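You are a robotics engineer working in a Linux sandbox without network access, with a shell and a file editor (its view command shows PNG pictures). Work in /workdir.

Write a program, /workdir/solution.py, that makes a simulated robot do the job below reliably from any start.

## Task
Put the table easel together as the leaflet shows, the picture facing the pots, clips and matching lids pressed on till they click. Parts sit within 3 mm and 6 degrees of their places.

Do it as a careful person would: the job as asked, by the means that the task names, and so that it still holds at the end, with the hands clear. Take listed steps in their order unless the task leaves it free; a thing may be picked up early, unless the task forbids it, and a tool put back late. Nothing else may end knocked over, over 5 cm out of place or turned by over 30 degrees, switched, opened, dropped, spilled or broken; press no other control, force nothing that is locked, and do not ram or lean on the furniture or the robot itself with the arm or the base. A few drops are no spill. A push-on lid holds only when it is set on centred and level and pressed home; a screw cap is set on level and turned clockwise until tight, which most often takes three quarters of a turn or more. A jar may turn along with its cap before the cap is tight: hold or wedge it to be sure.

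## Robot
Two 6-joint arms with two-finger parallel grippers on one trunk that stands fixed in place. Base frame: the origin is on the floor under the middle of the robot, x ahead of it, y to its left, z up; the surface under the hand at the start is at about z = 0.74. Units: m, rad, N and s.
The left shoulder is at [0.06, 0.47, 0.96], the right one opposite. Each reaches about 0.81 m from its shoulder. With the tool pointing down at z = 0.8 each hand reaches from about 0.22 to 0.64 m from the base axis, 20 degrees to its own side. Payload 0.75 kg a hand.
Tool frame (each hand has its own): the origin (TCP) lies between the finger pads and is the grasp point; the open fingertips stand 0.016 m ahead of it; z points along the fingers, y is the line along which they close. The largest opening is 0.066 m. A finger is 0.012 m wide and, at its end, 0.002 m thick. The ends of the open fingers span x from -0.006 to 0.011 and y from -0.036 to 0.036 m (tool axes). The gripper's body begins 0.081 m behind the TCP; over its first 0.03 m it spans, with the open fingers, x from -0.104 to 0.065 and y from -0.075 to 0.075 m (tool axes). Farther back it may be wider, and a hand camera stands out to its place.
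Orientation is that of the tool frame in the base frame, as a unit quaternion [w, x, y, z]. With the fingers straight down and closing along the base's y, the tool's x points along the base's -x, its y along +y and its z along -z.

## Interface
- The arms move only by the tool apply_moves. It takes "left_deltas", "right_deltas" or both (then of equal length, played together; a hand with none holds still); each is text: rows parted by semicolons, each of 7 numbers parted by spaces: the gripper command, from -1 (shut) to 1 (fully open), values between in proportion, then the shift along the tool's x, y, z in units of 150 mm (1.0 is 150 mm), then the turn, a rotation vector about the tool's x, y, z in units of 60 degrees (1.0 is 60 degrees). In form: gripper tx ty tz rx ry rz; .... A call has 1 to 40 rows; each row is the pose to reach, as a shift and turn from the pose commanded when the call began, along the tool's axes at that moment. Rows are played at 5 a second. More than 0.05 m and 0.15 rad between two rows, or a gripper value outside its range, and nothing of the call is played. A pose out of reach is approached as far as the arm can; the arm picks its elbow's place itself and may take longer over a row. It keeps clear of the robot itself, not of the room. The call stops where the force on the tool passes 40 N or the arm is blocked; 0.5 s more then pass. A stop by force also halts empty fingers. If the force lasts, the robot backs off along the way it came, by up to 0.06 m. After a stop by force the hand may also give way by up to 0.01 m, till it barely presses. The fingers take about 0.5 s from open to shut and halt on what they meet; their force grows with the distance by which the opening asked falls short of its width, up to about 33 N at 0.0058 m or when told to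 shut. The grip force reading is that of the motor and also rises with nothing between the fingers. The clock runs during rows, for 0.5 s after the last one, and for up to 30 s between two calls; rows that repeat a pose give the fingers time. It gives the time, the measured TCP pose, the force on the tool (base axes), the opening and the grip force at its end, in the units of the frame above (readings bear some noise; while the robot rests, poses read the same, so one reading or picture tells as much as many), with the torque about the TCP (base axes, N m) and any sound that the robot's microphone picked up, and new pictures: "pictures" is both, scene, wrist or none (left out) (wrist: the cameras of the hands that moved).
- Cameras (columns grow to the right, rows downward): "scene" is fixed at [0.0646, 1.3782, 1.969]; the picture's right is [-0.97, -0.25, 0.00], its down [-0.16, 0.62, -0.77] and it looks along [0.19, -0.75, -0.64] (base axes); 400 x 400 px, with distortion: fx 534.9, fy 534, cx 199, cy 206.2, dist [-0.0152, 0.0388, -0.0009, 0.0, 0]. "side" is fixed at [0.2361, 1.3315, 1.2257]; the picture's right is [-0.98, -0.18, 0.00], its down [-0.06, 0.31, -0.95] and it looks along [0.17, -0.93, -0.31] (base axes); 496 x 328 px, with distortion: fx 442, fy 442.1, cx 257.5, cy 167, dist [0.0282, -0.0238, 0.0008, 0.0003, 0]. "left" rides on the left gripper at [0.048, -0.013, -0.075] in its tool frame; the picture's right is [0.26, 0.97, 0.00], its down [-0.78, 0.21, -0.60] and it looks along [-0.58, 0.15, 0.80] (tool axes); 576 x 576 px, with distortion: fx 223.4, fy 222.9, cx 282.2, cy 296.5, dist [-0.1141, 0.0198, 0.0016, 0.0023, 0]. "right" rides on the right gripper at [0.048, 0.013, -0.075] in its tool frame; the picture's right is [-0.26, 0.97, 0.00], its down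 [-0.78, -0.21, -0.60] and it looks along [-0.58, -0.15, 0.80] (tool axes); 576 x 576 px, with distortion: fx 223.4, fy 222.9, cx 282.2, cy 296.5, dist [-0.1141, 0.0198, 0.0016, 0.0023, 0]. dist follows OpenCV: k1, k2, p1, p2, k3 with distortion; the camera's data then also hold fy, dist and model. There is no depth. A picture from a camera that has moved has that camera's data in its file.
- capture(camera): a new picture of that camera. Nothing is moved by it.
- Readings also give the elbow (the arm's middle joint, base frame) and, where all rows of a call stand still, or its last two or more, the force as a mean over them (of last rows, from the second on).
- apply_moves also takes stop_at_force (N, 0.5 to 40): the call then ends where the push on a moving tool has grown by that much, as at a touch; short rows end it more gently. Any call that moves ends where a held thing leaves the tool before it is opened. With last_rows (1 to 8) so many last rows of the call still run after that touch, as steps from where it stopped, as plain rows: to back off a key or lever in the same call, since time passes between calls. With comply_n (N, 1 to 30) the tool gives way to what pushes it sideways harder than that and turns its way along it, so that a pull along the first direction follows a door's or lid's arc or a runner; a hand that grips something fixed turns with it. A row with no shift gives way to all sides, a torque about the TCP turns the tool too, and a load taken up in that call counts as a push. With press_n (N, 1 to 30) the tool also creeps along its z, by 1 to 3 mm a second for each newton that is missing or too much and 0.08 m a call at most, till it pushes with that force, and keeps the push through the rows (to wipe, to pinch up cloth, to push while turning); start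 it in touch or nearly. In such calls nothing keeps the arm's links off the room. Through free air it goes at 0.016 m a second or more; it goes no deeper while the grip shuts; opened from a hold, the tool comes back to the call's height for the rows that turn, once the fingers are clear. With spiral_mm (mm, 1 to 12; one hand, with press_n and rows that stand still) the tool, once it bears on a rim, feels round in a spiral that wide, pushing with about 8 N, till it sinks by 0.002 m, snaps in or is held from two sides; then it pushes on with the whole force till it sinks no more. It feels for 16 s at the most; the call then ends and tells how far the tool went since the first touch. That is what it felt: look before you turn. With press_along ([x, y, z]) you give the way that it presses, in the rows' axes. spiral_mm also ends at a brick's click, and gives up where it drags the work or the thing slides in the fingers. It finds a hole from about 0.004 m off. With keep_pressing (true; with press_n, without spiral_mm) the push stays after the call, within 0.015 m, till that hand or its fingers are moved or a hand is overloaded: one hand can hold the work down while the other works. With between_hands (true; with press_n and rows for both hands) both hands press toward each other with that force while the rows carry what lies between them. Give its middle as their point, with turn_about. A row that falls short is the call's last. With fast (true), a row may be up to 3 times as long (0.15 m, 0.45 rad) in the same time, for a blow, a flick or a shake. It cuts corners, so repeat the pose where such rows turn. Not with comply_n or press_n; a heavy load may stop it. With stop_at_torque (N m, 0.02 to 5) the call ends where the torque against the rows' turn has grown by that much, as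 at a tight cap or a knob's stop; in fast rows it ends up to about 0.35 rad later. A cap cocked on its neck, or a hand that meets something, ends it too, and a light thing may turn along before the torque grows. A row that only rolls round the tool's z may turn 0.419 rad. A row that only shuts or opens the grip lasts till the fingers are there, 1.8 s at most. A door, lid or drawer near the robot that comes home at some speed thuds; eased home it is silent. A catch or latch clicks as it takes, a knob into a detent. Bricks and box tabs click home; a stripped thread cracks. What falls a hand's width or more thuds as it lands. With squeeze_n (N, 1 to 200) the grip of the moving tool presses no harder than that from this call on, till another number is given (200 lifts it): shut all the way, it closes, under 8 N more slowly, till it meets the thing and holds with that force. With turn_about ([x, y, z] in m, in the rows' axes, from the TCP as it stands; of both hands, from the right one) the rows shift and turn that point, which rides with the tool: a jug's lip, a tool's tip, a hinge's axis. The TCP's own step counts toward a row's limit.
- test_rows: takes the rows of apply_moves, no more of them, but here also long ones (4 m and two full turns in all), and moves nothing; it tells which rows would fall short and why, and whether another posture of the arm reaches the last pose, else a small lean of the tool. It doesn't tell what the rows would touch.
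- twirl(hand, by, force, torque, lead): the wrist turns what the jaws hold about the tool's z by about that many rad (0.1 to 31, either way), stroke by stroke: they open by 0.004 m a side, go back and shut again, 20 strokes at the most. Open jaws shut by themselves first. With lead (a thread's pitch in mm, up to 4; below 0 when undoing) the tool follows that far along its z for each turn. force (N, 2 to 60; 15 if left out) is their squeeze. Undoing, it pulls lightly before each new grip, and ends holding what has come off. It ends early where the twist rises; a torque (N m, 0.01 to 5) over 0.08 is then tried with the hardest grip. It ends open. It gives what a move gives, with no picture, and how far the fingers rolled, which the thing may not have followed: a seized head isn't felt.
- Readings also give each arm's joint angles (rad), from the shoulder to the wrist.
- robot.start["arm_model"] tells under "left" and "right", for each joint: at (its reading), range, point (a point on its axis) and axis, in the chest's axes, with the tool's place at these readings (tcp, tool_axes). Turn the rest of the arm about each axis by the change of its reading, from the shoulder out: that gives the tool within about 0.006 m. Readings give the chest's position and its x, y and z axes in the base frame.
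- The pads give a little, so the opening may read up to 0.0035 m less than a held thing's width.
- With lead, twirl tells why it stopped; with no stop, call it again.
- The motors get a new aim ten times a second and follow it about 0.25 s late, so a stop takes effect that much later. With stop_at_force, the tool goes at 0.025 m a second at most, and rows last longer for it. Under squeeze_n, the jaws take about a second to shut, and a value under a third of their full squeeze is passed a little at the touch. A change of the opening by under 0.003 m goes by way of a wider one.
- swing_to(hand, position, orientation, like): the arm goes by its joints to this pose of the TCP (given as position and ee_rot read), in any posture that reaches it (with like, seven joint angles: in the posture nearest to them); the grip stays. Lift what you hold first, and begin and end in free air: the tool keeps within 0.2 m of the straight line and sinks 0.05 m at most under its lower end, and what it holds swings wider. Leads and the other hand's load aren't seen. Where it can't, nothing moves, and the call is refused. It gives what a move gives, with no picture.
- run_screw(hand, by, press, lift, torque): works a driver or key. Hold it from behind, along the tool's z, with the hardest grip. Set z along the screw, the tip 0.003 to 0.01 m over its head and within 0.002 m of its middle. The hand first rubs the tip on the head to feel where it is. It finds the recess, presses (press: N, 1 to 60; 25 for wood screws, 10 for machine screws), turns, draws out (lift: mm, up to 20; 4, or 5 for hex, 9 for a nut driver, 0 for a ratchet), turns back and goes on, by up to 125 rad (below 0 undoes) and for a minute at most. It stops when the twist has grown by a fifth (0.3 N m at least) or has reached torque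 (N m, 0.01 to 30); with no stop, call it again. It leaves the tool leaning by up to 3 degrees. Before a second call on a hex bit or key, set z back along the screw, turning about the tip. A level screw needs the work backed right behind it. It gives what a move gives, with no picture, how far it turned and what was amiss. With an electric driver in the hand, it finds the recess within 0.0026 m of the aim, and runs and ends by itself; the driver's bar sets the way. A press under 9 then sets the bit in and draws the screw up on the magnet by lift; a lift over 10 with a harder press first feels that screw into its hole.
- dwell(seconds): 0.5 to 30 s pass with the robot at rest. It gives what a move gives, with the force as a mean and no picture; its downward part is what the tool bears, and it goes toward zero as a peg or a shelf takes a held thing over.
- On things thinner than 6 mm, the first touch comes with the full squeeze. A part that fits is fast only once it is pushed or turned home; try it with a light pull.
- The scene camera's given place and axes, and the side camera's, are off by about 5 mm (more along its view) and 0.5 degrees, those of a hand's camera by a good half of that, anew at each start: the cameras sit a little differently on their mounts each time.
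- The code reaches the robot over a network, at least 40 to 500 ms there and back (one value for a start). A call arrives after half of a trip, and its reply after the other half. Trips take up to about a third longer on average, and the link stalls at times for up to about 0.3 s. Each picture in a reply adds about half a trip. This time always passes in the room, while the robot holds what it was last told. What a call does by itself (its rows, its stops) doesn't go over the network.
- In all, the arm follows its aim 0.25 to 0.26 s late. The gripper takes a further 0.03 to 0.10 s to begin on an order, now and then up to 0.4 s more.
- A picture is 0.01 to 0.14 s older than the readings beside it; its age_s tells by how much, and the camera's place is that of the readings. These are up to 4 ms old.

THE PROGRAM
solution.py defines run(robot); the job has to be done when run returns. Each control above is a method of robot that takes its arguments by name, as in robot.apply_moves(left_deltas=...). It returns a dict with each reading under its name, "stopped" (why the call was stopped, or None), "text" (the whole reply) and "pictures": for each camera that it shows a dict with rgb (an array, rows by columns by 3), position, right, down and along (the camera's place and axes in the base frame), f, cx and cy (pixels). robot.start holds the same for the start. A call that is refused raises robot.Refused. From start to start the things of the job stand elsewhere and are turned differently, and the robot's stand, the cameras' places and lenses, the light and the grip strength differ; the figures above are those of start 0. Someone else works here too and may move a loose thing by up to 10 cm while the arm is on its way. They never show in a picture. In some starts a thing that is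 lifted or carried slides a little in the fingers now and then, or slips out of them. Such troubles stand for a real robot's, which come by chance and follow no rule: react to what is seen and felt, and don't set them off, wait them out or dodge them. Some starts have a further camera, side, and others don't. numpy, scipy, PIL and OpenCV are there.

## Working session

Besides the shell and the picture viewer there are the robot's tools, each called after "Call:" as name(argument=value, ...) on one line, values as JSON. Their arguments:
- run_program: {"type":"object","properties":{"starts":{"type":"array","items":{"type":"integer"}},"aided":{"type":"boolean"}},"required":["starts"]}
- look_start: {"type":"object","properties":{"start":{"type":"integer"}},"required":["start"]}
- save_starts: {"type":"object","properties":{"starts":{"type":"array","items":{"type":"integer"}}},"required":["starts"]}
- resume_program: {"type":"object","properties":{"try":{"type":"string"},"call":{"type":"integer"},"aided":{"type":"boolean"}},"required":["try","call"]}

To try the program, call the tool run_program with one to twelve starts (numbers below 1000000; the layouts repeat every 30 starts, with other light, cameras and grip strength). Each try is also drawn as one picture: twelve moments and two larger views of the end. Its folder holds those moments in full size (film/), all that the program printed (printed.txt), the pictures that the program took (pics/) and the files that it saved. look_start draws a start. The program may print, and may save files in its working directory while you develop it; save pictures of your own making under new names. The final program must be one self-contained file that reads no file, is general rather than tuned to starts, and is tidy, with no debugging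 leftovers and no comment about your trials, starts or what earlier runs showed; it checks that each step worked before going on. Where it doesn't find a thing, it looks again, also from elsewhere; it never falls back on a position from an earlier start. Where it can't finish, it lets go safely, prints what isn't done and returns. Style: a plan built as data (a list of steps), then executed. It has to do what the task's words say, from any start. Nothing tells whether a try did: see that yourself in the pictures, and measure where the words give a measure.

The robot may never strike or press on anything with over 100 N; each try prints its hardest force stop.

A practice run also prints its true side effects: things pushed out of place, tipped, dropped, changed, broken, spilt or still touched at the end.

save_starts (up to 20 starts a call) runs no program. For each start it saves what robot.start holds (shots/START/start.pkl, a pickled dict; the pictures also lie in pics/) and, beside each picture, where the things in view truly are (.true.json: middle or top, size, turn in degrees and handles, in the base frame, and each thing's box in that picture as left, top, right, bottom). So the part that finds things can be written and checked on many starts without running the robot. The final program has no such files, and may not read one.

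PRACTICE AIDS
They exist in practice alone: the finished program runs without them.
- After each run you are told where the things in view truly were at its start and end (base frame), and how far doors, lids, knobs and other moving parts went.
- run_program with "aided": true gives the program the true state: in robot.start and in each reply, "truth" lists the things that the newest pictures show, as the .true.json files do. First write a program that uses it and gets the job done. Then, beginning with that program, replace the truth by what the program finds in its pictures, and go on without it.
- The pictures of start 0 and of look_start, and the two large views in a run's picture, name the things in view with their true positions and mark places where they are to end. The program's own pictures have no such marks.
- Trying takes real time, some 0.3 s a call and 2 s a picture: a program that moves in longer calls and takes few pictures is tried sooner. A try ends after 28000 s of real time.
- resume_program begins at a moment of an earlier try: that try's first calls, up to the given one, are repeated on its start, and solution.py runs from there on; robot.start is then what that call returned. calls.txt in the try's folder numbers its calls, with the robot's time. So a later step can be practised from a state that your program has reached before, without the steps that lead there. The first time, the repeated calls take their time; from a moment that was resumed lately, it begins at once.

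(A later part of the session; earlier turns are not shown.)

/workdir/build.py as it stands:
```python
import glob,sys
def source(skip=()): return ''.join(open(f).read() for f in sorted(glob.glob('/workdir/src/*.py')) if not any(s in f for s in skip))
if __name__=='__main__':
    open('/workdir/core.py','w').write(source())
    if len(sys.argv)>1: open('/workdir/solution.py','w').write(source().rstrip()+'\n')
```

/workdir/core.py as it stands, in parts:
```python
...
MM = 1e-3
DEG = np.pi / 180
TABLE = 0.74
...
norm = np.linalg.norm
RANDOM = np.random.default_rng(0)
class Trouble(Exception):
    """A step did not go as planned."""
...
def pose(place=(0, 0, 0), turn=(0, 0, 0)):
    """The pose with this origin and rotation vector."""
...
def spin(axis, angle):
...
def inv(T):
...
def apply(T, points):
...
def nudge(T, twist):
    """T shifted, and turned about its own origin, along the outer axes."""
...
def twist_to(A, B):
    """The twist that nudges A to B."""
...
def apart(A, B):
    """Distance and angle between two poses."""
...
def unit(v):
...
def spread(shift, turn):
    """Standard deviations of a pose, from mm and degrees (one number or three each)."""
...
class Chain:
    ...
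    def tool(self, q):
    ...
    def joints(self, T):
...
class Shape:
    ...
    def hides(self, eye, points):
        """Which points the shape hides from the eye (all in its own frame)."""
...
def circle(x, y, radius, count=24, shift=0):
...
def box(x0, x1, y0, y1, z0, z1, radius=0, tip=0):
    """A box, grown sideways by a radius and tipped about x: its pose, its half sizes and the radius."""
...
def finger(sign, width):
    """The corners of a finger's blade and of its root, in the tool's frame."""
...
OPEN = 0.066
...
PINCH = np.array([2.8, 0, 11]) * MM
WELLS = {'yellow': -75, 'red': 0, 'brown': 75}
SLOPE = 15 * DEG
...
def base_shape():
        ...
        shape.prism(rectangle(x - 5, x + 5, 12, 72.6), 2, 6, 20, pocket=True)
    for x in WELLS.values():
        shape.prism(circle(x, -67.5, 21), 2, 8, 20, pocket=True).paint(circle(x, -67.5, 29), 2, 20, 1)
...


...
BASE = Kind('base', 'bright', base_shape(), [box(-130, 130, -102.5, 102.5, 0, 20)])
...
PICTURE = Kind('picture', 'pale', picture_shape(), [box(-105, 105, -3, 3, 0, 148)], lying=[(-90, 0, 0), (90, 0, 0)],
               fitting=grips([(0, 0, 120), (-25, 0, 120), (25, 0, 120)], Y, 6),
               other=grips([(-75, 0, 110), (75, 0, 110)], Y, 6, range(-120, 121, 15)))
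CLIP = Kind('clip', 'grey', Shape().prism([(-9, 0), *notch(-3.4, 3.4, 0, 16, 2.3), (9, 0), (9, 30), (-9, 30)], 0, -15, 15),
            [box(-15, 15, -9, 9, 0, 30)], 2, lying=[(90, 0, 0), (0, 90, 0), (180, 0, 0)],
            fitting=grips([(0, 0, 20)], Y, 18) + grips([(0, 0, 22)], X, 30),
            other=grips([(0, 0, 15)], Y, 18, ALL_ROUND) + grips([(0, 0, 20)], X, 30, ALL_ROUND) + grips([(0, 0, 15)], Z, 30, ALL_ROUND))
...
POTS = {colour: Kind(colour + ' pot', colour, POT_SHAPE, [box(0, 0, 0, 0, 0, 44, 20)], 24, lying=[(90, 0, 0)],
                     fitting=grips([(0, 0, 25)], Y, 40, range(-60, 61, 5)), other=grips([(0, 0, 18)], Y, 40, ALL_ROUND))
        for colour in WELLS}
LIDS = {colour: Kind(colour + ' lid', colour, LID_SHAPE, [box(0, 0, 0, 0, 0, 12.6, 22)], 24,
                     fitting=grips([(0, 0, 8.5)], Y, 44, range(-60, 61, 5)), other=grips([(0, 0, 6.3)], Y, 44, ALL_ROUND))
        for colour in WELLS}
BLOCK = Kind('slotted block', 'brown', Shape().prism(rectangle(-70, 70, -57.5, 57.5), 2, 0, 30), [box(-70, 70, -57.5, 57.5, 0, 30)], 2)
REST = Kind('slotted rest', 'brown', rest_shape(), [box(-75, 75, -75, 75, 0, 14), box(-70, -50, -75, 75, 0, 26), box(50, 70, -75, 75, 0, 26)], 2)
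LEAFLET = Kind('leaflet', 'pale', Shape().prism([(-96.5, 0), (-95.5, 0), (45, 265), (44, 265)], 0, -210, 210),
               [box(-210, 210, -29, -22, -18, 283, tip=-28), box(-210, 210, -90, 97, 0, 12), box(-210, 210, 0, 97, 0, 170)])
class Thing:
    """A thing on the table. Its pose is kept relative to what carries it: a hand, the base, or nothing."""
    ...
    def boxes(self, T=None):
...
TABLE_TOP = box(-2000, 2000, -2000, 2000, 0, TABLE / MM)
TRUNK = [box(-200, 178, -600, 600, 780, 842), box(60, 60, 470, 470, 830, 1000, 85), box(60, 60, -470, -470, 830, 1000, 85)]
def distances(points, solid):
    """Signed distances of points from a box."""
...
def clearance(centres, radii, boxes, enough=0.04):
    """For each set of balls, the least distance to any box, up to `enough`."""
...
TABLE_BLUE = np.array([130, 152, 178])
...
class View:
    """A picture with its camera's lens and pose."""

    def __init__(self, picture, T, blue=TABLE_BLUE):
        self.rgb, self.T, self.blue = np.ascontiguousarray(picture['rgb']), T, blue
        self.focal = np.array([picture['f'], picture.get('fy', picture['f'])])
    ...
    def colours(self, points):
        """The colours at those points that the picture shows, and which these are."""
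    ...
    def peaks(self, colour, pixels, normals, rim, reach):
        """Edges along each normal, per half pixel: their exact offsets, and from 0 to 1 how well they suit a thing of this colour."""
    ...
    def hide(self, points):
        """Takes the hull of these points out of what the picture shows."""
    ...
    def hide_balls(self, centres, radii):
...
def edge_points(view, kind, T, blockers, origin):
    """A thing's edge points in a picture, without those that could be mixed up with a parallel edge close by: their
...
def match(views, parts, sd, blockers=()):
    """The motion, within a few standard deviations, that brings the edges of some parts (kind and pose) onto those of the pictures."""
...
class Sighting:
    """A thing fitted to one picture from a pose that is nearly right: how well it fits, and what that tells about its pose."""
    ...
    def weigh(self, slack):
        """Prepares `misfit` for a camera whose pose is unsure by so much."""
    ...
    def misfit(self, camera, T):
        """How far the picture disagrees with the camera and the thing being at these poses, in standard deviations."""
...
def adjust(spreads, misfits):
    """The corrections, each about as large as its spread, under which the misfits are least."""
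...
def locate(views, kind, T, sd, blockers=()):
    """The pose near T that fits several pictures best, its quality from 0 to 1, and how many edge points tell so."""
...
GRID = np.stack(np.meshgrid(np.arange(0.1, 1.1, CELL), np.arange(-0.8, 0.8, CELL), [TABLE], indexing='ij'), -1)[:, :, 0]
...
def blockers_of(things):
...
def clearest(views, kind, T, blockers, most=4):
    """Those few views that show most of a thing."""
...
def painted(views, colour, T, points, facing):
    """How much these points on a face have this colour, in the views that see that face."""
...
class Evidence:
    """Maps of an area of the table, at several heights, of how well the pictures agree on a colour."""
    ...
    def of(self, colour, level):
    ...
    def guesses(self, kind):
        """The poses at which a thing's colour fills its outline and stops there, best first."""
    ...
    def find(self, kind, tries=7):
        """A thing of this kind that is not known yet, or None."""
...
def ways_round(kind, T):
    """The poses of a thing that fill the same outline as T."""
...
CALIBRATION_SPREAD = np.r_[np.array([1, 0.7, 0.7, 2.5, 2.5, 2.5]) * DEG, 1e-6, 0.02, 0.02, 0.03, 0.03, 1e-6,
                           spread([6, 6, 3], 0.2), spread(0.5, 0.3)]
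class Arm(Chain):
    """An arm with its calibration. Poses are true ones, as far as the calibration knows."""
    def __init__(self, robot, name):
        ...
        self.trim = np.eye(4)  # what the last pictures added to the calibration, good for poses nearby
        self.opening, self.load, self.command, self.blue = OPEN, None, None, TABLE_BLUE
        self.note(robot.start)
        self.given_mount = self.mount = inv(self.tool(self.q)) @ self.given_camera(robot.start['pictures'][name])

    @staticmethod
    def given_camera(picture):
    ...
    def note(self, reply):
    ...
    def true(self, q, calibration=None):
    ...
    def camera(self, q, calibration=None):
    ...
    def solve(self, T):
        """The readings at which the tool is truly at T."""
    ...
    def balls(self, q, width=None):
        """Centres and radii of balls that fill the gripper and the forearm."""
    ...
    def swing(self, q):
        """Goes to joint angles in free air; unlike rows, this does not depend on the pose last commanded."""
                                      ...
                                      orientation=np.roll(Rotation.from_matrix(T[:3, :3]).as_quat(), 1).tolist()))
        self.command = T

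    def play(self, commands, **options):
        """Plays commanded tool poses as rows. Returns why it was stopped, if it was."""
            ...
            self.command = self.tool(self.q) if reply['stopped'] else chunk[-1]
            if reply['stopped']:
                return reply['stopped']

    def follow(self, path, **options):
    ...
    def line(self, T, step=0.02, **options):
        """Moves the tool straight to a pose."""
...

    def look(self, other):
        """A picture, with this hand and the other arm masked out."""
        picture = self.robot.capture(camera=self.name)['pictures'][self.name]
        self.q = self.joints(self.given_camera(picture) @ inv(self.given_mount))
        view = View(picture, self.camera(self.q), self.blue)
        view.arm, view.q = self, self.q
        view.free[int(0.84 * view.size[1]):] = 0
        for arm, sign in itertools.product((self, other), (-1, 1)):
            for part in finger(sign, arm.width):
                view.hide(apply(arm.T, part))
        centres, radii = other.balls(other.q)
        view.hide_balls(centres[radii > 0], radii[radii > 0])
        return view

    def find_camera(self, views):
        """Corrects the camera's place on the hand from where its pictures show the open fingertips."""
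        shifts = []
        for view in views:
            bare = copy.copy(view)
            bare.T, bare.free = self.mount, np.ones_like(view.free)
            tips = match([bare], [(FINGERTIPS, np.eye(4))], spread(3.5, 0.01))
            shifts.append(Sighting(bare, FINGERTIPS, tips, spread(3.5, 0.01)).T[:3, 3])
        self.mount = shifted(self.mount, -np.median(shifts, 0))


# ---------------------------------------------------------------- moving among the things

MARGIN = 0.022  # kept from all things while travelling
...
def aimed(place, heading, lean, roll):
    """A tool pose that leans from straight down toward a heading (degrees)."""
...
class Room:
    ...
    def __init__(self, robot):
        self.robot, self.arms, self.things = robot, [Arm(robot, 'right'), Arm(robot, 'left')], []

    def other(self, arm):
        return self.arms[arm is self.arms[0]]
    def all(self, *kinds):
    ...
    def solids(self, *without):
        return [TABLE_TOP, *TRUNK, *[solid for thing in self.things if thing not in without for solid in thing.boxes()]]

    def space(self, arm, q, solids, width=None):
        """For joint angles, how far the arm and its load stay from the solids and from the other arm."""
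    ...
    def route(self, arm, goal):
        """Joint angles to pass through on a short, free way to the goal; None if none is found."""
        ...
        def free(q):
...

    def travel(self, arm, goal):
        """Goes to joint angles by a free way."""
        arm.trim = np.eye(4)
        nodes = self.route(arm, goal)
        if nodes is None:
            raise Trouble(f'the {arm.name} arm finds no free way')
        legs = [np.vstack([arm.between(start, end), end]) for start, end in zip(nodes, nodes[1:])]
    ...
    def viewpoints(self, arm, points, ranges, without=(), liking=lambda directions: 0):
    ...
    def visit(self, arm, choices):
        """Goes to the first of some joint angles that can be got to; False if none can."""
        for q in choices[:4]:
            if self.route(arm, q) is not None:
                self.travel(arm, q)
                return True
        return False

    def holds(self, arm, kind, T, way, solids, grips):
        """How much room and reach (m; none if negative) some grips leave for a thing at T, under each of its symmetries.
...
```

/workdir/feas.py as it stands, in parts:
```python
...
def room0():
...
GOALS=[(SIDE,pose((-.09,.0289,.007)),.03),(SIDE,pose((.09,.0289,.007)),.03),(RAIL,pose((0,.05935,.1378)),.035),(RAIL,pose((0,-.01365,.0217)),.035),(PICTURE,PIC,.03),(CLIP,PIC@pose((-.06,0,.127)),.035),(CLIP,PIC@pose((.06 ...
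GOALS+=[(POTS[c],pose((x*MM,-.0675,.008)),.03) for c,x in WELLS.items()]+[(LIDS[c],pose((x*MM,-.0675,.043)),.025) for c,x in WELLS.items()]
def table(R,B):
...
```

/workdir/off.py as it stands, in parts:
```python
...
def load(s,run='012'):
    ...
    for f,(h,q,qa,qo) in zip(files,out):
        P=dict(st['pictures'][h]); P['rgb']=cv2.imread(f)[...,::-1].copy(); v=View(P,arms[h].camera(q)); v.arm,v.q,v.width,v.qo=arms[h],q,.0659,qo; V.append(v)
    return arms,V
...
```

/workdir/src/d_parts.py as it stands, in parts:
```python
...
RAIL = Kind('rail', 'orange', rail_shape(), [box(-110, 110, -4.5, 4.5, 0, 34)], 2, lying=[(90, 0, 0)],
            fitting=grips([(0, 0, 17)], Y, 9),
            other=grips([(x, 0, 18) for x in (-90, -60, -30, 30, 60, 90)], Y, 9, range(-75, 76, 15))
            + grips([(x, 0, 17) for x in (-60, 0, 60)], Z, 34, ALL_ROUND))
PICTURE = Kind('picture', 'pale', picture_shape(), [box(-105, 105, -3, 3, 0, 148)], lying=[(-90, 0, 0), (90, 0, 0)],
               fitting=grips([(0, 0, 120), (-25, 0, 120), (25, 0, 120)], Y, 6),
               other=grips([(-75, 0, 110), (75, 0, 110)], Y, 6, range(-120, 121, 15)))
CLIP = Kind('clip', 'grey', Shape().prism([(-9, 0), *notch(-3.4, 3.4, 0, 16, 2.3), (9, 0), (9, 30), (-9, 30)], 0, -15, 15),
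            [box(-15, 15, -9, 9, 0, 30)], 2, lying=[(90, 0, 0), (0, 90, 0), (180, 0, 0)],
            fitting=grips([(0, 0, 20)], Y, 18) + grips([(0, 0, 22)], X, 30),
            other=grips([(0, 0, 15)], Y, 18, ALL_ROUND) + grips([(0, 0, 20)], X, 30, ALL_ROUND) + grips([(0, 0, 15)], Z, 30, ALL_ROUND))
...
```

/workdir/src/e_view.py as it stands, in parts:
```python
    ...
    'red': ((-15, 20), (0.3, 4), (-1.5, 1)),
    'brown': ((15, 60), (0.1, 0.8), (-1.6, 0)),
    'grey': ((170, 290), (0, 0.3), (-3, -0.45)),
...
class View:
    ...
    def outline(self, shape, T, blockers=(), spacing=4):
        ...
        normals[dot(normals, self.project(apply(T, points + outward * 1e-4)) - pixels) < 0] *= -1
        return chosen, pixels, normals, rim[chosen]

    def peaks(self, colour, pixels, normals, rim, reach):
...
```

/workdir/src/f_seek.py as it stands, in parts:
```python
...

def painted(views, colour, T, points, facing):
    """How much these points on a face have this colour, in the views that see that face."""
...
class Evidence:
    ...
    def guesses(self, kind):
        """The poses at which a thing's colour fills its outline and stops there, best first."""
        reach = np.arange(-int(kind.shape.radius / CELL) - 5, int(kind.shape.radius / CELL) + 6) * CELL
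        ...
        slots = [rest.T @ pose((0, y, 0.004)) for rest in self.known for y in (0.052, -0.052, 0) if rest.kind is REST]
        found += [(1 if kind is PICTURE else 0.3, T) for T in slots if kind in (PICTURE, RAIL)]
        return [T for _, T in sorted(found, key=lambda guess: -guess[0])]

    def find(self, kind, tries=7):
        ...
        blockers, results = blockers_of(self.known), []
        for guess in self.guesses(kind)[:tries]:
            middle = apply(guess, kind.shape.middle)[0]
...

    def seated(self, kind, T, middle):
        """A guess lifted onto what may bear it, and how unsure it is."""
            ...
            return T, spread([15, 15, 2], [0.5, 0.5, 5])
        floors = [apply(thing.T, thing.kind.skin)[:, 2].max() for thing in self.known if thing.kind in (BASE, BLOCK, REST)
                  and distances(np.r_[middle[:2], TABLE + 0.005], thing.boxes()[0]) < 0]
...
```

```bash
cd /workdir && python3 - <<'E'
p='/workdir/src/d_parts.py'; s=open(p).read()
s=s.replace("""fitting=grips([(0, 0, 17)], Y, 9),
            other=grips([(x, 0, 18) for x in (-90, -60, -30, 30, 60, 90)], Y, 9, range(-75, 76, 15))
            + grips([(x, 0, 17) for x in (-60, 0, 60)], Z, 34, ALL_ROUND))""","""fitting=grips([(x, 0, 20) for x in (0, 20, 40, 60)], Y, 9) + grips([(x, 0, 17) for x in (0, 30)], Z, 34, ALL_ROUND),
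            other=grips([(90, 0, 20)], Y, 9) + grips([(65, 0, 17)], Z, 34, ALL_ROUND))""")
s=s.replace("""fitting=grips([(0, 0, 120), (-25, 0, 120), (25, 0, 120)], Y, 6),
               other=grips([(-75, 0, 110), (75, 0, 110)], Y, 6, range(-120, 121, 15)))""","""fitting=grips([(x, 0, 132) for x in (-88, -30, 0, 30, 88)], Y, 6),
               other=grips([(-85, 0, 100), (85, 0, 100)], Y, 6, range(-120, 121, 15)))""")
s=s.replace("fitting=grips([(0, 0, 20)], Y, 18) + grips([(0, 0, 22)], X, 30),","fitting=grips([(0, 0, 20)], Y, 18),")
open(p,'w').write(s)
E
python3 build.py
cat > t4.py <<'E'
from feas import *
R=room0()
def desc(k,g):
    T=k.grips[g]; p=apply(T,PINCH)[0]*1e3; z=T[:3,2]
    if k is SIDE: return 'z%d/%d'%(p[2],round(np.arctan2(z[1],-z[2])/DEG))
    if k.widths[g]>.03 and k is RAIL: return 'Z%d/%d'%(round(p[0]),round(np.arctan2(z[0],z[1])/DEG))
    return '%d/%d'%(round(p[0]),round(np.arctan2(z[0],-z[2])/DEG))
for x,y,yaw in [(.40,.03,-20),(.42,0,-65),(.40,-.07,-90)]:
    o=table(R,pose((x,y,TABLE))@spin(Z,yaw*DEG)); print('==',x,y,yaw)
    for (k,G,d),m in list(zip(GOALS,o))[:7]:
        for a,mm in zip('RL',m):
            D={}
            for g in np.flatnonzero(mm.max(0)>.003): p,an=desc(k,g).split('/'); D.setdefault(p,set()).add(int(an))
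            if D: print(k.name,a,*['%s:%d..%d'%(p,min(v),max(v)) for p,v in D.items()])
E
python3 t4.py
```

```text
== 0.4 0.03 -20
side R z80:20..40 z100:20..40 z120:30..40
side L z80:-90..40 z79:-70..-70 z100:-90..30 z120:-90..30 z119:-20..20
side R z80:30..70 z100:40..70 z120:40..70
side L z80:-60..-40 z100:-70..-40 z120:-70..-50
rail R Z0:-30..150 Z30:-30..150
rail L 0:-60..60 20:-60..40 40:-60..40 60:-40..40 Z0:-165..180 Z30:-30..180
rail L 0:-20..20 20:-10..20 40:0..30 60:10..40
picture L -88:-10..0 -30:-10..10 0:0..10 30:0..10
clip L 0:-70..70
clip L 0:-40..40
== 0.42 0 -65
side R z80:40..70 z100:40..80 z120:40..80
side L z80:-20..70 z100:-20..80 z119:-20..20 z120:-10..80
side R z80:10..60 z100:10..60 z120:10..60 z119:20..20
rail R Z0:-165..30 Z30:-165..30
rail L 0:-60..60 20:-60..40 40:-60..40 60:-40..40 Z0:-165..135 Z30:-165..180
rail R 0:-20..20 20:-10..20 40:0..30 60:20..40
rail L 0:-20..20 20:-10..20 40:0..30 60:30..40
clip L 0:-70..70
clip L 0:-40..40
== 0.4 -0.07 -90
side R z80:30..70 z100:30..80 z120:30..80
side L z80:10..70 z100:20..80 z119:20..20 z120:30..80
side R z80:-20..70 z100:-10..80 z120:-10..80 z119:20..20
rail R 0:-60..60 20:-60..40 40:-60..40 60:-40..40 Z0:-165..180 Z30:-165..180
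rail L 0:-60..60 20:-60..-40 40:-60..-40 60:-40..-30 Z0:-165..15 Z30:-165..180
rail R 0:-20..20 20:-10..20 40:0..30 60:10..40
rail L 0:-20..20 60:40..40
clip R 0:-50..50
clip L 0:-70..70
clip R 0:-70..70
```

```bash
cd /workdir && python3 - <<'E'
p='/workdir/src/g_arm.py'; s=open(p).read()
a=s.index('    def look(self'); b=s.index('    def find_camera')
s=s[:a]+'''    def look(self, other):
        picture = self.robot.capture(camera=self.name)['pictures'][self.name]
        self.q = self.joints(self.given_camera(picture) @ inv(self.given_mount))
        view = View(picture)
        view.arm, view.q, view.hands = self, self.q, [(arm, arm.q, arm.width) for arm in (self, other)]
        return self.place(view)

    def place(self, view):
        """Gives a picture of this arm's its pose as now calibrated, and masks out this hand and the other arm."""
        view.T, view.blue, view.free[:] = self.camera(view.q), self.blue, 1
        view.free[int(0.84 * view.size[1]):] = 0
        for (arm, q, width), sign in itertools.product(view.hands, (-1, 1)):
            for part in finger(sign, width):
                view.hide(apply(arm.true(q), part))
        other, q, width = view.hands[1]
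        centres, radii = other.balls(q, width)
        view.hide_balls(centres[radii > 0], radii[radii > 0])
        return view

    def find_blue(self, views):
        """Learns how this camera shows the table: as the bluer half of what lies in the middle."""
        rgb = np.vstack([view.colours(GRID[40:120:2, 50:270:2])[0] for view in views]).astype(float)
        blueness = (rgb[:, 2] - rgb[:, 0]) / (rgb.sum(1) + 30)
        self.blue = np.median(rgb[blueness >= np.median(blueness)], 0)

'''+s[b:]
open(p,'w').write(s)
p='/workdir/src/e_view.py'; s=open(p).read()
s=s.replace("""    def __init__(self, picture, T, blue=TABLE_BLUE):
        self.rgb, self.T, self.blue = np.ascontiguousarray(picture['rgb']), T, blue""","""    def __init__(self, picture):
        self.rgb, self.T, self.blue = np.ascontiguousarray(picture['rgb']), np.eye(4), TABLE_BLUE""")
open(p,'w').write(s)
p='/workdir/off.py'; s=open(p).read()
s=s.replace("v=View(P,arms[h].camera(q));","v=View(P); v.T=arms[h].camera(q);"); open(p,'w').write(s)
p='/workdir/src/h_room.py'; s=open(p).read()
s=s.replace("""        return [TABLE_TOP, *TRUNK, *[solid""","""        return [TABLE_TOP, *TRUNK, *self.unknown, *[solid""").replace("""[Arm(robot, 'right'), Arm(robot, 'left')], []
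""","""[Arm(robot, 'right'), Arm(robot, 'left')], []
        self.unknown = []
""")
s=s.replace("""        arm.trim = np.eye(4)
        nodes =""","""        arm.trim = np.eye(4)
        arm.settle()
        nodes =""")
s=s.replace("""        for q in choices[:4]:
            if self.route(arm, q) is not None:
                self.travel(arm, q)
                return True
        return False
""","""        for q in choices[:4]:
            nodes = self.route(arm, q)
            if nodes is not None:
                self.travel(arm, q, nodes)
                return True
        return False
""").replace("def travel(self, arm, goal):","def travel(self, arm, goal, nodes=None):").replace("nodes = self.route(arm, goal)\n        if nodes is None:\n            raise","nodes = self.route(arm, goal) if nodes is None else nodes\n        if nodes is None:\n            raise")
open(p,'w').write(s)
p='/workdir/src/g_arm.py'; s=open(p).read()
s=s.replace("""        self.command = T

""","""        self.command, self.sure = T, True

    def settle(self):
        \"\"\"In free air, makes sure again of the pose last commanded.\"\"\"
        if not self.sure:
            self.swing(self.q)

""").replace("self.opening, self.load, self.command, self.blue = OPEN, None, None, TABLE_BLUE","self.opening, self.load, self.blue, self.sure = OPEN, None, TABLE_BLUE, False")
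s=s.replace("""        self.note(robot.start)
""","""        self.note(robot.start)
        self.command = self.tool(self.q)
""").replace("""            if reply['stopped']:
                return reply['stopped']""","""            if reply['stopped']:
                self.sure = False
                return reply['stopped']""")
open(p,'w').write(s)
E
cat > src/i_scene.py <<'E'
# ---------------------------------------------------------------- knowing where things are

SWEEP = [((0.55, -0.42, 1.04), 10, 20, 0), ((0.52, -0.22, 1.0), 100, 25, -30), ((0.5, -0.16, 1.06), 10, 25, 0),
         ((0.42, -0.05, 1.0), 45, 25, 75), ((0.33, -0.08, 1.06), 10, 5, 0), ((0.3, -0.06, 0.99), 10, 38, -70),
         ((0.36, -0.24, 0.99), 60, 40, 10), ((0.33, -0.45, 1.06), 0, 5, 0)]
UNSEEN = [box(200, 1100, -800, 800, 0, 915), box(690, 1100, -500, 500, 0, 1005)]
INVENTORY = [[BASE, LEAFLET, SIDE, SIDE], [BLOCK, REST, PICTURE], [RAIL, RAIL, *POTS.values(), *LIDS.values(), CLIP, CLIP]]
FIXTURES = (LEAFLET, BLOCK, REST)


class Scene(Room):
    """The room as the hand cameras show it."""

    def look(self, arm):
        return arm.look(self.other(arm))

    def blockers(self, *without):
        return blockers_of(thing for thing in self.things if thing not in without)

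    def overview(self, arm, number):
        place, heading, lean, roll = SWEEP[number]
        return arm.solve(aimed(np.multiply(place, [1, -arm.side, 1]), -arm.side * heading, lean, -arm.side * roll))

    def park(self, arm):
        if abs(arm.q - self.overview(arm, -1)).max() > 0.1:
            self.travel(arm, self.overview(arm, -1))

    def sweep(self):
        """Pictures of the whole table from both hands, which end parked."""
        views = []
        self.park(self.arms[1])
        for arm in self.arms:
            for q in [self.overview(arm, number) for number in range(len(SWEEP))]:
                if self.space(arm, q[None], self.solids(arm.load))[0] > MARGIN and self.visit(arm, [q]):
                    views.append(self.look(arm))
        return views

    def glance(self, places):
        """Pictures of some places from whichever hand gets a good view, each from a side chosen by chance."""
        views = []
        for place in places:
            arm, side = self.arms[int(place[1] + RANDOM.normal() * 0.08 > 0)], unit(RANDOM.normal(size=3) * [1, 1, 0] + Z * 1.5)
            self.park(self.other(arm))
            points = place + np.insert(circle(0, 0, 0.04, 8), 2, 0.02, axis=1)
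            if not arm.load and self.visit(arm, self.viewpoints(arm, points, [0.22, 0.3], liking=lambda sight: sight @ side)):
                views.append(self.look(arm))
        return views

    def survey(self):
        """Calibrates the arms and finds everything."""
        self.unknown = UNSEEN
        for arm in self.arms:
            arm.swing(self.overview(arm, -1))
        views = self.sweep()
        for arm in self.arms:
            own = [view for view in views if view.arm is arm]
            arm.find_camera(own)
            arm.find_blue(own)
        for _ in range(3):
            if self.calibrate([view.arm.place(view) for view in views]):
                break
            views += self.glance([(x, y, TABLE) for x in (0.4, 0.55) for y in (-0.12, 0, 0.12)])
        else:
            raise Trouble('the base was not found')
        self.table = Evidence(views).table()
        self.read_rings(views)
        self.take_stock(views)
        self.unknown = []

    def calibrate(self, views):
        """Finds the base, and fits both arms to how their pictures show it. False if too few do."""
        def sightings(T, sd):
            found = [Sighting(view, BASE, match([view], [(BASE, T)], sd) @ T, sd) for view in views]
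            return [sighting.weigh(spread(0.7, 0.12)) for sighting in found if sighting.quality > 0.78 and sighting.count > 60]

        def misfits(x):
            calibration = dict(zip(self.arms, x.reshape(-1)[6:].reshape(2, -1)))
            return [seen.misfit(seen.view.arm.camera(seen.view.q, calibration[seen.view.arm]), nudge(T, x[0])) for seen in good]

        for guess in Evidence(views, area=Evidence(views).table()).guesses(BASE)[:3]:
            good, T = max([(sightings(T, spread([25, 25, 12], 3.5)), T) for T in ways_round(BASE, guess)], key=lambda found: len(found[0]))
            if min(sum(seen.view.arm is arm for seen in good) for arm in self.arms) >= 3:
                for again in (True, False):
                    x = adjust(np.r_[spread([50, 50, 0.01], [0.01, 0.01, 10]), CALIBRATION_SPREAD, CALIBRATION_SPREAD].reshape(-1, 6), misfits)
                    T = nudge(T, x[0])
                    for arm, calibration in zip(self.arms, x[1:].reshape(2, -1)):
                        arm.calibration = calibration
                    views = [view.arm.place(view) for view in views]
                    good = sightings(T, spread(3, 0.6)) if again else good
                self.base = Thing(BASE, T)
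                self.things = [self.base]
                return True
        return False

    def read_rings(self, views):
        """Which colour the ring round each well has."""
        ring = lambda x: np.insert(circle(x, -67.5, 25), 2, 20, axis=1) * MM
        agreement = lambda order: sum(painted(views, colour, self.base.T, ring(x), Z) for colour, x in zip(order, WELLS))
        self.wells = dict(zip(max(itertools.permutations(PAINTS), key=agreement), WELLS))

    def confirm(self, thing, views, sd):
        """Whether the pictures show a thing about where it is thought to be; if so, its pose is brought up to date."""
        blockers = self.blockers(thing)
        views = clearest(views, thing.kind, thing.T, blockers)
        T, quality, _ = locate(views, thing.kind, thing.T, sd, blockers) if views else (thing.T, 0, 0)
        if quality > 0.55:
            thing.T = T
        return quality > 0.55

    def take_stock(self, views):
        """Checks all loose things against the pictures and searches for those that are missing, if need be from elsewhere."""
        doubtful = [thing for thing in self.things if thing.carrier is None and not self.confirm(thing, views, spread(3, 1.5))]
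        self.things = [thing for thing in self.things if thing not in doubtful]
        for attempt in range(4):
            missing = []
            for kinds in INVENTORY:
                evidence = Evidence(views, self.things, self.table)
                for number, kind in enumerate(kinds):
                    if len(self.all(kind)) <= kinds[:number].count(kind):
                        found = evidence.find(kind)
                        if found and kind is BASE:
                            self.base.T, found = found.T, self.base
                        (self.things if found else missing).append(found or kind)
            if not set(missing) - set(FIXTURES if attempt else ()):
                return
            self.unknown = UNSEEN if set(missing) & {LEAFLET, SIDE, PICTURE} else []
            views = views[-16:] + self.glance(self.hiding_places(views, doubtful))
            self.unknown = []
        print('not found:', ', '.join(kind.name for kind in missing))

    def hiding_places(self, views, doubtful, count=5):
        """Where things were lost, and where the pictures show the least of the bare table."""
        gaps = cv2.blur((1 - Evidence(views, self.things, self.table).of('blue', 0)) * self.table, (9, 9))
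        for thing in self.things:
            gaps[distances(GRID + Z * 0.005, thing.boxes()[0]) < 0.012] = 0
        gaps *= np.min([norm(GRID - arm.shoulder, axis=2) for arm in self.arms], 0) < 0.76
        places = [apply(thing.T, thing.kind.shape.middle)[0] * [1, 1, 0] + Z * TABLE for thing in doubtful[:2]]
        while len(places) < count:
            places.append(GRID.reshape(-1, 3)[(gaps * RANDOM.uniform(0.5, 1, gaps.shape)).argmax()])
            gaps[norm(GRID - places[-1], axis=2) < 0.08] = 0
        return sorted(places, key=lambda place: place[1])


E
python3 - <<'E'
p='/workdir/src/d_parts.py'; s=open(p).read()
s=s.replace("WELLS = {'yellow': -75, 'red': 0, 'brown': 75}","WELLS, PAINTS = (-75, 0, 75), ('yellow', 'red', 'brown')").replace("for x in WELLS.values():","for x in WELLS:").replace("for colour in WELLS}","for colour in PAINTS}")
open(p,'w').write(s)
p='/workdir/feas.py'; s=open(p).read().replace("WELLS.items()","zip(PAINTS,WELLS)"); open(p,'w').write(s)
E
cat > dev.py <<'E'
"""development helpers: saving / restoring the program's state"""
import pickle,types,core,numpy as np
from core import *
KINDS={k.name:k for k in [BASE,SIDE,RAIL,PICTURE,CLIP,BLOCK,REST,LEAFLET,*POTS.values(),*LIDS.values()]}
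class P(pickle.Pickler):
    def __init__(s,f,robot): super().__init__(f); s.robot=robot
    def persistent_id(s,o):
        if isinstance(o,Kind): return 'k'+o.name
        if o is s.robot: return 'robot'
class U(pickle.Unpickler):
    def __init__(s,f,robot): super().__init__(f); s.robot=robot
    def persistent_load(s,i): return s.robot if i=='robot' else KINDS[i[1:]]
def save(job,name):
    with open(name,'wb') as f: P(f,job.robot).dump(job)
def restore(name,robot=None,cls=None):
    job=U(open(name,'rb'),robot or types.SimpleNamespace()).load()
    if cls: job.__class__=cls
    return job
E
cat > solution.py <<'E'
import sys,time
sys.path.insert(0,'/workdir')
from dev import *
def run(robot):
    s=Scene(robot); s.survey(); save(s,'scene.pkl')
    print(len(s.things),list(s.wells)==list(PAINTS),round(time.process_time()))
E
python3 build.py; python3 -c "import dev"
```

```text
(no output)
```

Call:
run_program(starts=[1])

```text
start 1: the program ran to its end; ended at 61 s after 34 calls; force stops 0; side effects: none; picture: runs/013_start1/film.png
truly, at the start (base frame, m): easel base middle [0.511, 0.129, 0.75], turned -7.0 degrees; green easel side middle [0.676, -0.102, 0.833], turned -83.0 degrees; green easel side middle [0.685, -0.172, 0.833], turned -83.0 degrees; orange cross rail middle [0.52, 0.433, 0.771], turned -90.0 degrees; orange cross rail middle [0.468, 0.433, 0.771], turned -90.0 degrees; picture board middle [0.572, 0.433, 0.828], turned -90.0 degrees; yellow paint pot middle [0.426, -0.071, 0.762], turned 140.0 degrees; red paint pot middle [0.538, -0.035, 0.762], turned -142.0 degrees; brown paint pot middle [0.389, -0.205, 0.762], turned -90.0 degrees; black picture clip middle [0.652, 0.279, 0.755], turned 6.0 degrees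; black picture clip middle [0.34, 0.345, 0.755], turned -109.0 degrees; yellow pot lid middle [0.355, -0.033, 0.746], turned 86.0 degrees; red pot lid middle [0.456, -0.211, 0.746], turned 125.0 degrees; brown pot lid middle [0.496, -0.326, 0.746], turned -82.0 degrees; slotted rest middle [0.52, 0.433, 0.753], turned -90.0 degrees; slotted block middle [0.692, -0.136, 0.755], turned -83.0 degrees
truly, at the end (base frame, m): easel base middle [0.511, 0.129, 0.75], turned -7.0 degrees; green easel side middle [0.676, -0.102, 0.833], turned -83.0 degrees; green easel side middle [0.685, -0.172, 0.833], turned -83.0 degrees; orange cross rail middle [0.52, 0.433, 0.771], turned -90.0 degrees; orange cross rail middle [0.468, 0.433, 0.771], turned -90.0 degrees; picture board middle [0.572, 0.433, 0.828], turned -90.0 degrees; yellow paint pot middle [0.426, -0.071, 0.762], turned 140.0 degrees; red paint pot middle [0.538, -0.035, 0.762], turned -142.0 degrees; brown paint pot middle [0.389, -0.205, 0.762], turned -90.0 degrees; black picture clip middle [0.652, 0.279, 0.755], turned 6.0 degrees; black picture clip middle [0.34, 0.345, 0.755], turned -109.0 degrees; yellow pot lid middle [0.355, -0.033, 0.746], turned 86.0 degrees; red pot lid middle [0.456, -0.211, 0.746], turned 125.0 degrees; brown pot lid middle [0.496, -0.326, 0.746], turned -82.0 degrees; slotted rest middle [0.52, 0.433, 0.753], turned -90.0 degrees
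17 True 26
```

```bash
cd /workdir && ls src runs | head -50
cat > t4.py <<'E'
from off import *
from dev import *
s=restore('runs/013_start1/scene.pkl'); TT=truth(1); D=[t for t in TT if t.kind is BASE][0].T@inv(s.base.T); print(twist_to(s.base.T,D@s.base.T).round(4))
for f in s.things:
    k=f.kind; e=[(round(norm(apply(D@f.T,k.shape.middle)-apply(t.T,k.shape.middle))*1e3,1),round(apart(D@f.T@k.symmetries,t.T)[1].min()/DEG,1)) for t in TT if t.kind is k]
    print(k.name,tuple(map(float,min(e))) if e else f.T[:3,3].round(3),end='; ')
E
python3 t4.py
```

```text
runs:
003_start7
004_start0
005_start0
006_start0
007_start0
008_start1
008_start2
008_start3
008_start4
009_start0
010_start0
011_start0
012_start0
012_start13
012_start18
012_start19
012_start2
012_start21
012_start26
012_start28
012_start29
012_start5
012_start7
012_start9
013_start1

src:
a_pose.py
b_kin.py
c_shape.py
d_parts.py
e_view.py
f_match.py
f_seek.py
g_arm.py
h_room.py
i_scene.py
[ 0.0015  0.0032  0.0001 -0.0007  0.0008  0.006 ]
base (0.0, 0.0); leaflet [0.912 0.171 0.738]; side (1.4, 0.1); side (1.1, 0.6); slotted block (0.6, 0.2); slotted rest (0.5, 0.6); picture (0.8, 0.4); rail (0.5, 0.6); rail (0.8, 0.4); yellow pot (1.1, 4.1); red pot (1.2, 6.6); brown pot (501.3, 90.1); yellow lid (1.3, 3.8); red lid (1.2, 5.2); brown lid (1.5, 7.2); clip (0.9, 0.9); clip (1.2, 1.3); 
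```

```bash
cd /workdir && cat runs/013_start1/pics/0*_right.json | head -c 600; echo; cat >> dev.py <<'E'
def view_of(job,png,width=.0659,other_q=None):
    import json
    P=json.load(open(png[:-4]+'.json')); P['rgb']=cv2.imread(png)[...,::-1].copy(); arm=job.arms['left' in png.split('/')[-1]]; o=job.other(arm)
    v=View(P); v.arm=arm; v.q=arm.joints(arm.given_camera(P)@inv(arm.given_mount)); v.hands=[(arm,v.q,width),(o,o.q if other_q is None else other_q,o.width)]
    return arm.place(v)
def views_of(job,d):
    import glob
    return [view_of(job,f) for f in sorted(glob.glob(d+'/pics/*.png')) if '/000_' not in f]
E
cat > t4.py <<'E'
from off import *
from dev import *
s=restore('runs/013_start1/scene.pkl'); V=views_of(s,'runs/013_start1'); TT=truth(1); k=POTS['brown']; f=s.all(k)[0]; print(f.quality,f.T[:3,3])
t=[t for t in TT if t.kind is k][0]; ims=[]
for T in (f.T,t.T):
    VV=clearest(V,k,T,s.blockers(f)); T,q,n=locate(VV,k,T,spread([6,6,1.5],[.7,.7,10]),s.blockers(f)); print(q,n); ims+=[draw(v,[(k,T)],300,pad=25) for v in VV]+[np.zeros((300,300,3),np.uint8)]*(4-len(VV))
E=Evidence(V,s.things[:11],s.table); print([g[:3,3].round(3) for g in E.guesses(k)[:9]])
mont(ims,'v/a.png',4)
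E
python3 t4.py
```

```text
{"position": [0.295, -0.0798, 1.0514], "right": [0.2547, 0.9669, -0.0141], "down": [0.781, -0.1971, 0.5925], "along": [0.5701, -0.1618, -0.8054], "f": 223.4, "cx": 282.2, "cy": 296.5, "fy": 222.9, "dist": [-0.1141, 0.0198, 0.0016, 0.0023, 0], "model": "radial", "age_s": 0.031}{"position": [0.4796, -0.419, 1.0927], "right": [0.0754, 0.9931, 0.0902], "down": [0.55, -0.1169, 0.827], "along": [0.8318, -0.0127, -0.555], "f": 223.4, "cx": 282.2, "cy": 296.5, "fy": 222.9, "dist": [-0.1141, 0.0198, 0.0016, 0.0023, 0], "model": "radial", "age_s": 0.028}{"position": [0.5447, -0.2892, 1.0454], "right": [
[np.float64(0.5867141072341463), np.float64(0.5731927465075539), np.float64(0.5626595498817445), np.float64(0.48478848102214545), np.float64(0.44518920503516274), np.float64(0.35514175433079664), np.float64(0.3228603424905475), np.float64(0.3152141144652243), np.float64(0.27705478303117487), np.float64(0.2659843130672351), np.float64(0.26308573918870753)] [0.81527404 0.06485716 0.7595123 ]
0.5791857344889506 107
0.5924450800634854 162
[array([ 0.385, -0.21 ,  0.74 ]), array([ 0.49 , -0.325,  0.74 ]), array([ 0.39 , -0.228,  0.76 ]), array([ 0.385, -0.188,  0.76 ]), array([0.81 , 0.022, 0.76 ]), array([0.815, 0.04 , 0.74 ]), array([0.805, 0.067, 0.76 ]), array([ 0.485, -0.348,  0.76 ]), array([0.79 , 0.255, 0.74 ])]
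```

View /workdir/v/a.png

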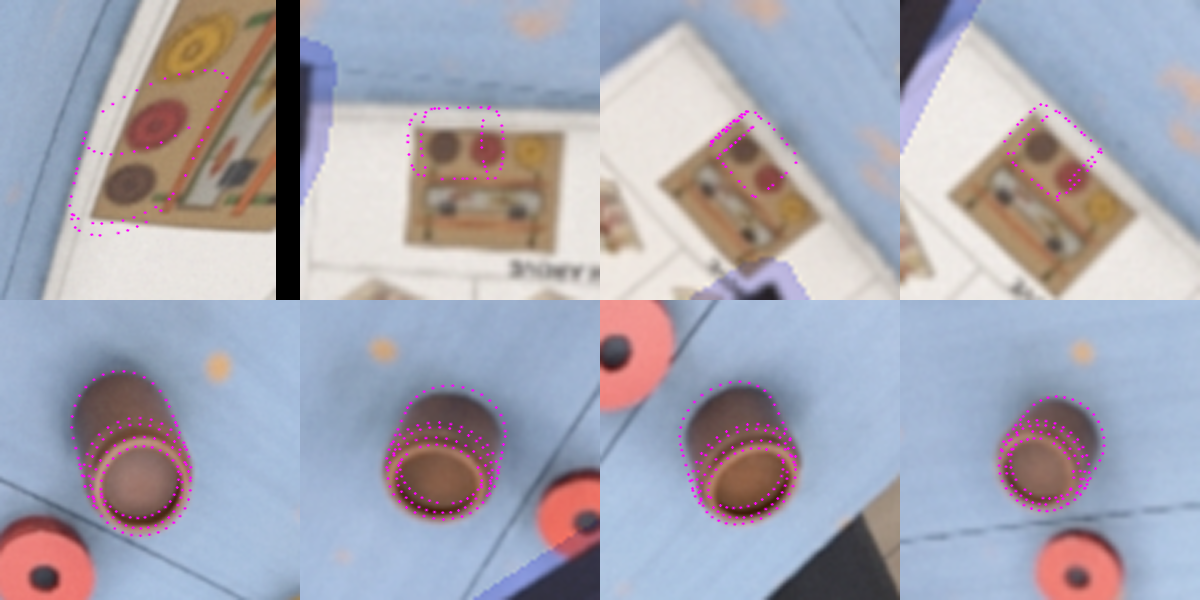

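```bash
cd /workdir && python3 - <<'E'
p='/workdir/src/e_view.py'; s=open(p).read()
s=s.replace("""        return chosen, pixels, normals, rim[chosen]
""","""        past = points + unit(outward) * norm(sight[chosen], axis=1)[:, None] / self.focal[0]
        return chosen, pixels, normals, rim[chosen] & ~shape.hides(eye, eye + 3 * (past - eye))
""").replace("'brown': ((15, 60), (0.1, 0.8), (-1.6, 0)),","'brown': ((10, 60), (0.07, 0.8), (-1.6, 0)),")
open(p,'w').write(s)
p='/workdir/src/f_seek.py'; s=open(p).read()
s=s.replace("""        found += [(1 if kind is PICTURE else 0.3, T) for T in slots if kind in (PICTURE, RAIL)]
        return [T for _, T in sorted(found, key=lambda guess: -guess[0])]""","""        found += [(0.7 if kind is PICTURE else 0.4, T) for T in slots if kind in (PICTURE, RAIL)]
        return sorted(found, key=lambda guess: -guess[0])""").replace("fills its outline and stops there, best first.","fills its outline and stops there, each after its score, best first.")
a=s.index("        for guess in self.guesses(kind)"); b=s.index("    def seated")
s=s[:a]+'''        for score, guess in self.guesses(kind)[:tries]:
            for T in ways_round(kind, guess):
                T, sd = self.seated(kind, T)
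                views = clearest(self.views, kind, T, blockers)
                if views:
                    T, quality, count = locate(views, kind, T, sd, blockers)
                    T, quality, count = locate(views, kind, T, sd / 2, blockers) if 0.4 < quality < 0.8 else (T, quality, count)
                    if quality > 0.55 and not any(collide(Thing(kind, T), thing) for thing in self.known):
                        results.append((quality + 0.3 * score - 3 / count + 0.15 * front_shown(views, kind, T), len(results), T))
            if results and max(results)[0] > 0.95:
                break
        if results and max(results)[0] > 0.68:
            self.known.append(Thing(kind, max(results)[2]))
            self.known[-1].quality = sorted(r[0] for r in results)[::-1]  # DEV
            return self.known[-1]

'''+s[b:]
s=s.replace("def seated(self, kind, T, middle):","def seated(self, kind, T):").replace("        floors = [apply","        middle = apply(T, kind.shape.middle)[0]\n        floors = [apply")
s=s.replace('''def painted(''','''def collide(one, other):
    """Whether two things would be in each other; parts may sit in slots and wells."""
    slotted = {one.kind, other.kind} & {BASE, BLOCK, REST} or one.carrier or other.carrier
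    return clearance(apply(one.T, one.kind.skin)[None], 0, other.boxes())[0] < (-0.018 if slotted else -0.004)


def painted(''')
open(p,'w').write(s)
p='/workdir/src/i_scene.py'; s=open(p).read()
s=s.replace("for guess in Evidence(views, area","for _, guess in Evidence(views, area"); open(p,'w').write(s)
E
python3 build.py
python3 t3.py 0 2 5 7 9 13 > o1.txt & python3 t3.py 18 19 21 26 28 29 > o2.txt; wait; cat o1.txt o2.txt
cat > t4.py <<'E'
from off import *
from dev import *
s=restore('runs/013_start1/scene.pkl'); V=views_of(s,'runs/013_start1'); s.things=[s.base]; s.take_stock(V); print([(t.kind.name,np.round(t.quality[:2],2).tolist()) for t in s.things[1:]])
E
python3 t4.py
```

```text
0 26 leat:98(73) side:102 side:97 slok:104(82) slot:95 pice:119(111) rail:104(102) rail:88(84) yelt:86 redt:98 brot:77 yeld:91(66) redd:105 brod:109(82) clip:112 clip:92(80)/2/3
2 31 leat:84 side:99 side:99 slok:110(88) slot:92 pice:128(106) rail:106(96) rail:102(94) yelt:87(71) redt:100 brot:84(73) yeld:102(78) redd:109(93) brod:115(85) clip:104 clip:110
5 26 leat:101(78) side:96 side:104 slok:113(77) slot:96 pice:123(108)/3/0 rail:116(106) rail:109(100)/3/0 yelt:107 redt:101 brot:91 yeld:114(93)/3/0 redd:115(97)/3/3 brod:114(81) clip:111 clip:78(67)/3/89
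7 27 leat:101 side:105 side:101 slok:110(91) slot:93 pice:128(111) rail:113(105) rail:112(103)/4/1 yelt:109 redt:100 brot:82 yeld:111(90) redd:113(88) brod:112(88) clip:110 clip:114
9 21 leat:103(89) side:105 side:99 slok:109(88) slot:92 pice:124(104) rail:110(101) rail:113(104) yelt:108 redt:107 brot:84 yeld:115(81) redd:115(85) brod:113(82) clip:108 clip:108
13 31 leat:103(78) side:99 side:104 slok:112(86) slot:91 pice:128(109) rail:115(106) rail:88(80)/3/0 yelt:100 redt:86(77) brot:82 yeld:114(79) redd:112(78) brod:104(95) clip:108 clip:110
18 24 leat:101(94) side:108 side:102 slok:107(84) slot:97 pice:130(113) rail:108(102) rail:111(102) yelt:97 redt:104 brot:82(78) yeld:110(102) redd:113 brod:113(94) clip:106 clip:105
19 33 leat:86(75) side:95/3/0 side:102/3/0 slok:110(86)/3/0 slot:91 pice:126(108) rail:118(105) rail:117(109) yelt:90/4/1 redt:83 brot:88 yeld:110(81)/3/0 redd:116(85) brod:103(91)/3/5 clip:101 clip:103
21 29 leat:99(79) side:103 side:104 slok:107(75) slot:82 pice:125(109) rail:100(92) rail:91(83) yelt:100 redt:103 brot:84 yeld:110(82) redd:114(84) brod:108(82) clip:107 clip:102
26 29 leat:101(74) side:101 side:104 slok:111(88) slot:86 pice:127(112) rail:112(97) rail:107(98) yelt:98 redt:98 brot:87 yeld:111(99) redd:111(92) brod:113(98) clip:115 clip:110
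28 23 leat:100/21/2 side:102 side:97/3/0 slok:110(93) slot:85 pice:120(108) rail:108(98)/4/1 rail:107(98)/3/3 yelt:90/3/5 redt:89(57) brot:86 yeld:110(81) redd:111(83) brod:103(89)/4/4 clip:111 clip:106
29 25 leat:100 side:103 side:102 slok:112(90) slot:92 pice:128(104) rail:111(102) rail:106(98) yelt:98 redt:93 brot:90(70) yeld:113(93) redd:111(90) brod:108(90) clip:100 clip:106Traceback (most recent call last):
  File "/workdir/t4.py", line 3, in <module>
    s=restore('runs/013_start1/scene.pkl'); V=views_of(s,'runs/013_start1'); s.things=[s.base]; s.take_stock(V); print([(t.kind.name,np.round(t.quality[:2],2).tolist()) for t in s.things[1:]])
                                                                                                ~~~~~~~~~~~~^^^
  File "/workdir/core.py", line 1279, in take_stock
    views = views[-16:] + self.glance(self.hiding_places(views, doubtful))
                          ~~~~~~~~~~~^^^^^^^^^^^^^^^^^^^^^^^^^^^^^^^^^^^^^
  File "/workdir/core.py", line 1197, in glance
    if not arm.load and self.visit(arm, self.viewpoints(arm, points, [0.22, 0.3], liking=lambda sight: sight @ side)):
                        ~~~~~~~~~~^^^^^^^^^^^^^^^^^^^^^^^^^^^^^^^^^^^^^^^^^^^^^^^^^^^^^^^^^^^^^^^^^^^^^^^^^^^^^^^^^^^
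  File "/workdir/core.py", line 1131, in visit
    self.travel(arm, q, nodes)
    ~~~~~~~~~~~^^^^^^^^^^^^^^^
  File "/workdir/core.py", line 1097, in travel
    stopped = arm.follow(np.vstack(legs)[:-1])
  File "/workdir/core.py", line 958, in follow
    return self.play(self.tool(np.array(commands)), **options)
           ~~~~~~~~~^^^^^^^^^^^^^^^^^^^^^^^^^^^^^^^^^^^^^^^^^^
  File "/workdir/core.py", line 944, in play
    reply = self.note(self.robot.apply_moves(**{self.name + '_deltas': rows}, **options))
                      ^^^^^^^^^^^^^^^^^^^^^^
AttributeError: 'types.SimpleNamespace' object has no attribute 'apply_moves'
```

```bash
cd /workdir && sed -i 's/if quality > 0.55 and not any(collide/if quality > 0.48 and not any(collide/' src/f_seek.py && python3 build.py && cat > t4.py <<'E'
from off import *
from dev import *
s=restore('runs/013_start1/scene.pkl'); V=views_of(s,'runs/013_start1'); s.things=[s.base]
try: s.take_stock(V)
except AttributeError: pass
print([(t.kind.name,np.round(t.quality[:2],2).tolist()) for t in s.things[1:]])
ims=[]
for k in POTS.values():
  for f in s.all(k):
    for v in clearest(V,k,f.T,s.blockers(f),2):
        g=Sighting(v,k,match([v],[(k,f.T)],spread(2,1))@f.T,spread(1.5,1)); px,n,rim,_=edge_points(v,k,g.T,[],g.T[:3,3]); ex,st=v.peaks(k.colour,px,n,rim,1.6); 
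        lo=(px.min(0)-6).astype(int); z=400/(np.ptp(px,axis=0).max()+12); im=cv2.resize(v.rgb[lo[1]:lo[1]+int(400/z),lo[0]:lo[0]+int(400/z),::-1],None,fx=z,fy=z,interpolation=cv2.INTER_CUBIC)
        for p,nn,r,e,w in zip(px,n,rim,ex,st):
            j=(w*np.exp(-(e/1.6)**2)).argmax(); a=(p-lo+.5)*z; cv2.circle(im,tuple(a.astype(int)),2,(0,255,0) if w[j]>.45 else (0,0,255),-1 if r else 1)
            if w[j]>0: cv2.line(im,tuple(a.astype(int)),tuple((a+nn*e[j]*z).astype(int)),(255,255,255))
        cv2.putText(im,'%.2f'%g.quality,(5,20),0,.6,(0,0,0),2); ims.append(im)
mont(ims,'v/a.png',3)
E
python3 t4.py
```

```text
[('leaflet', [1.03]), ('side', [1.03]), ('side', [1.06, 0.83]), ('slotted block', [1.09, 0.86]), ('picture', [0.78, 0.69]), ('rail', [1.11, 1.04]), ('rail', [1.07, 0.98]), ('yellow pot', [1.04]), ('red pot', [0.93, 0.59]), ('brown pot', [0.78, 0.74]), ('yellow lid', [1.15, 0.91]), ('red lid', [1.14, 0.84]), ('brown lid', [1.13, 0.8]), ('clip', [0.97]), ('clip', [0.96])]
```

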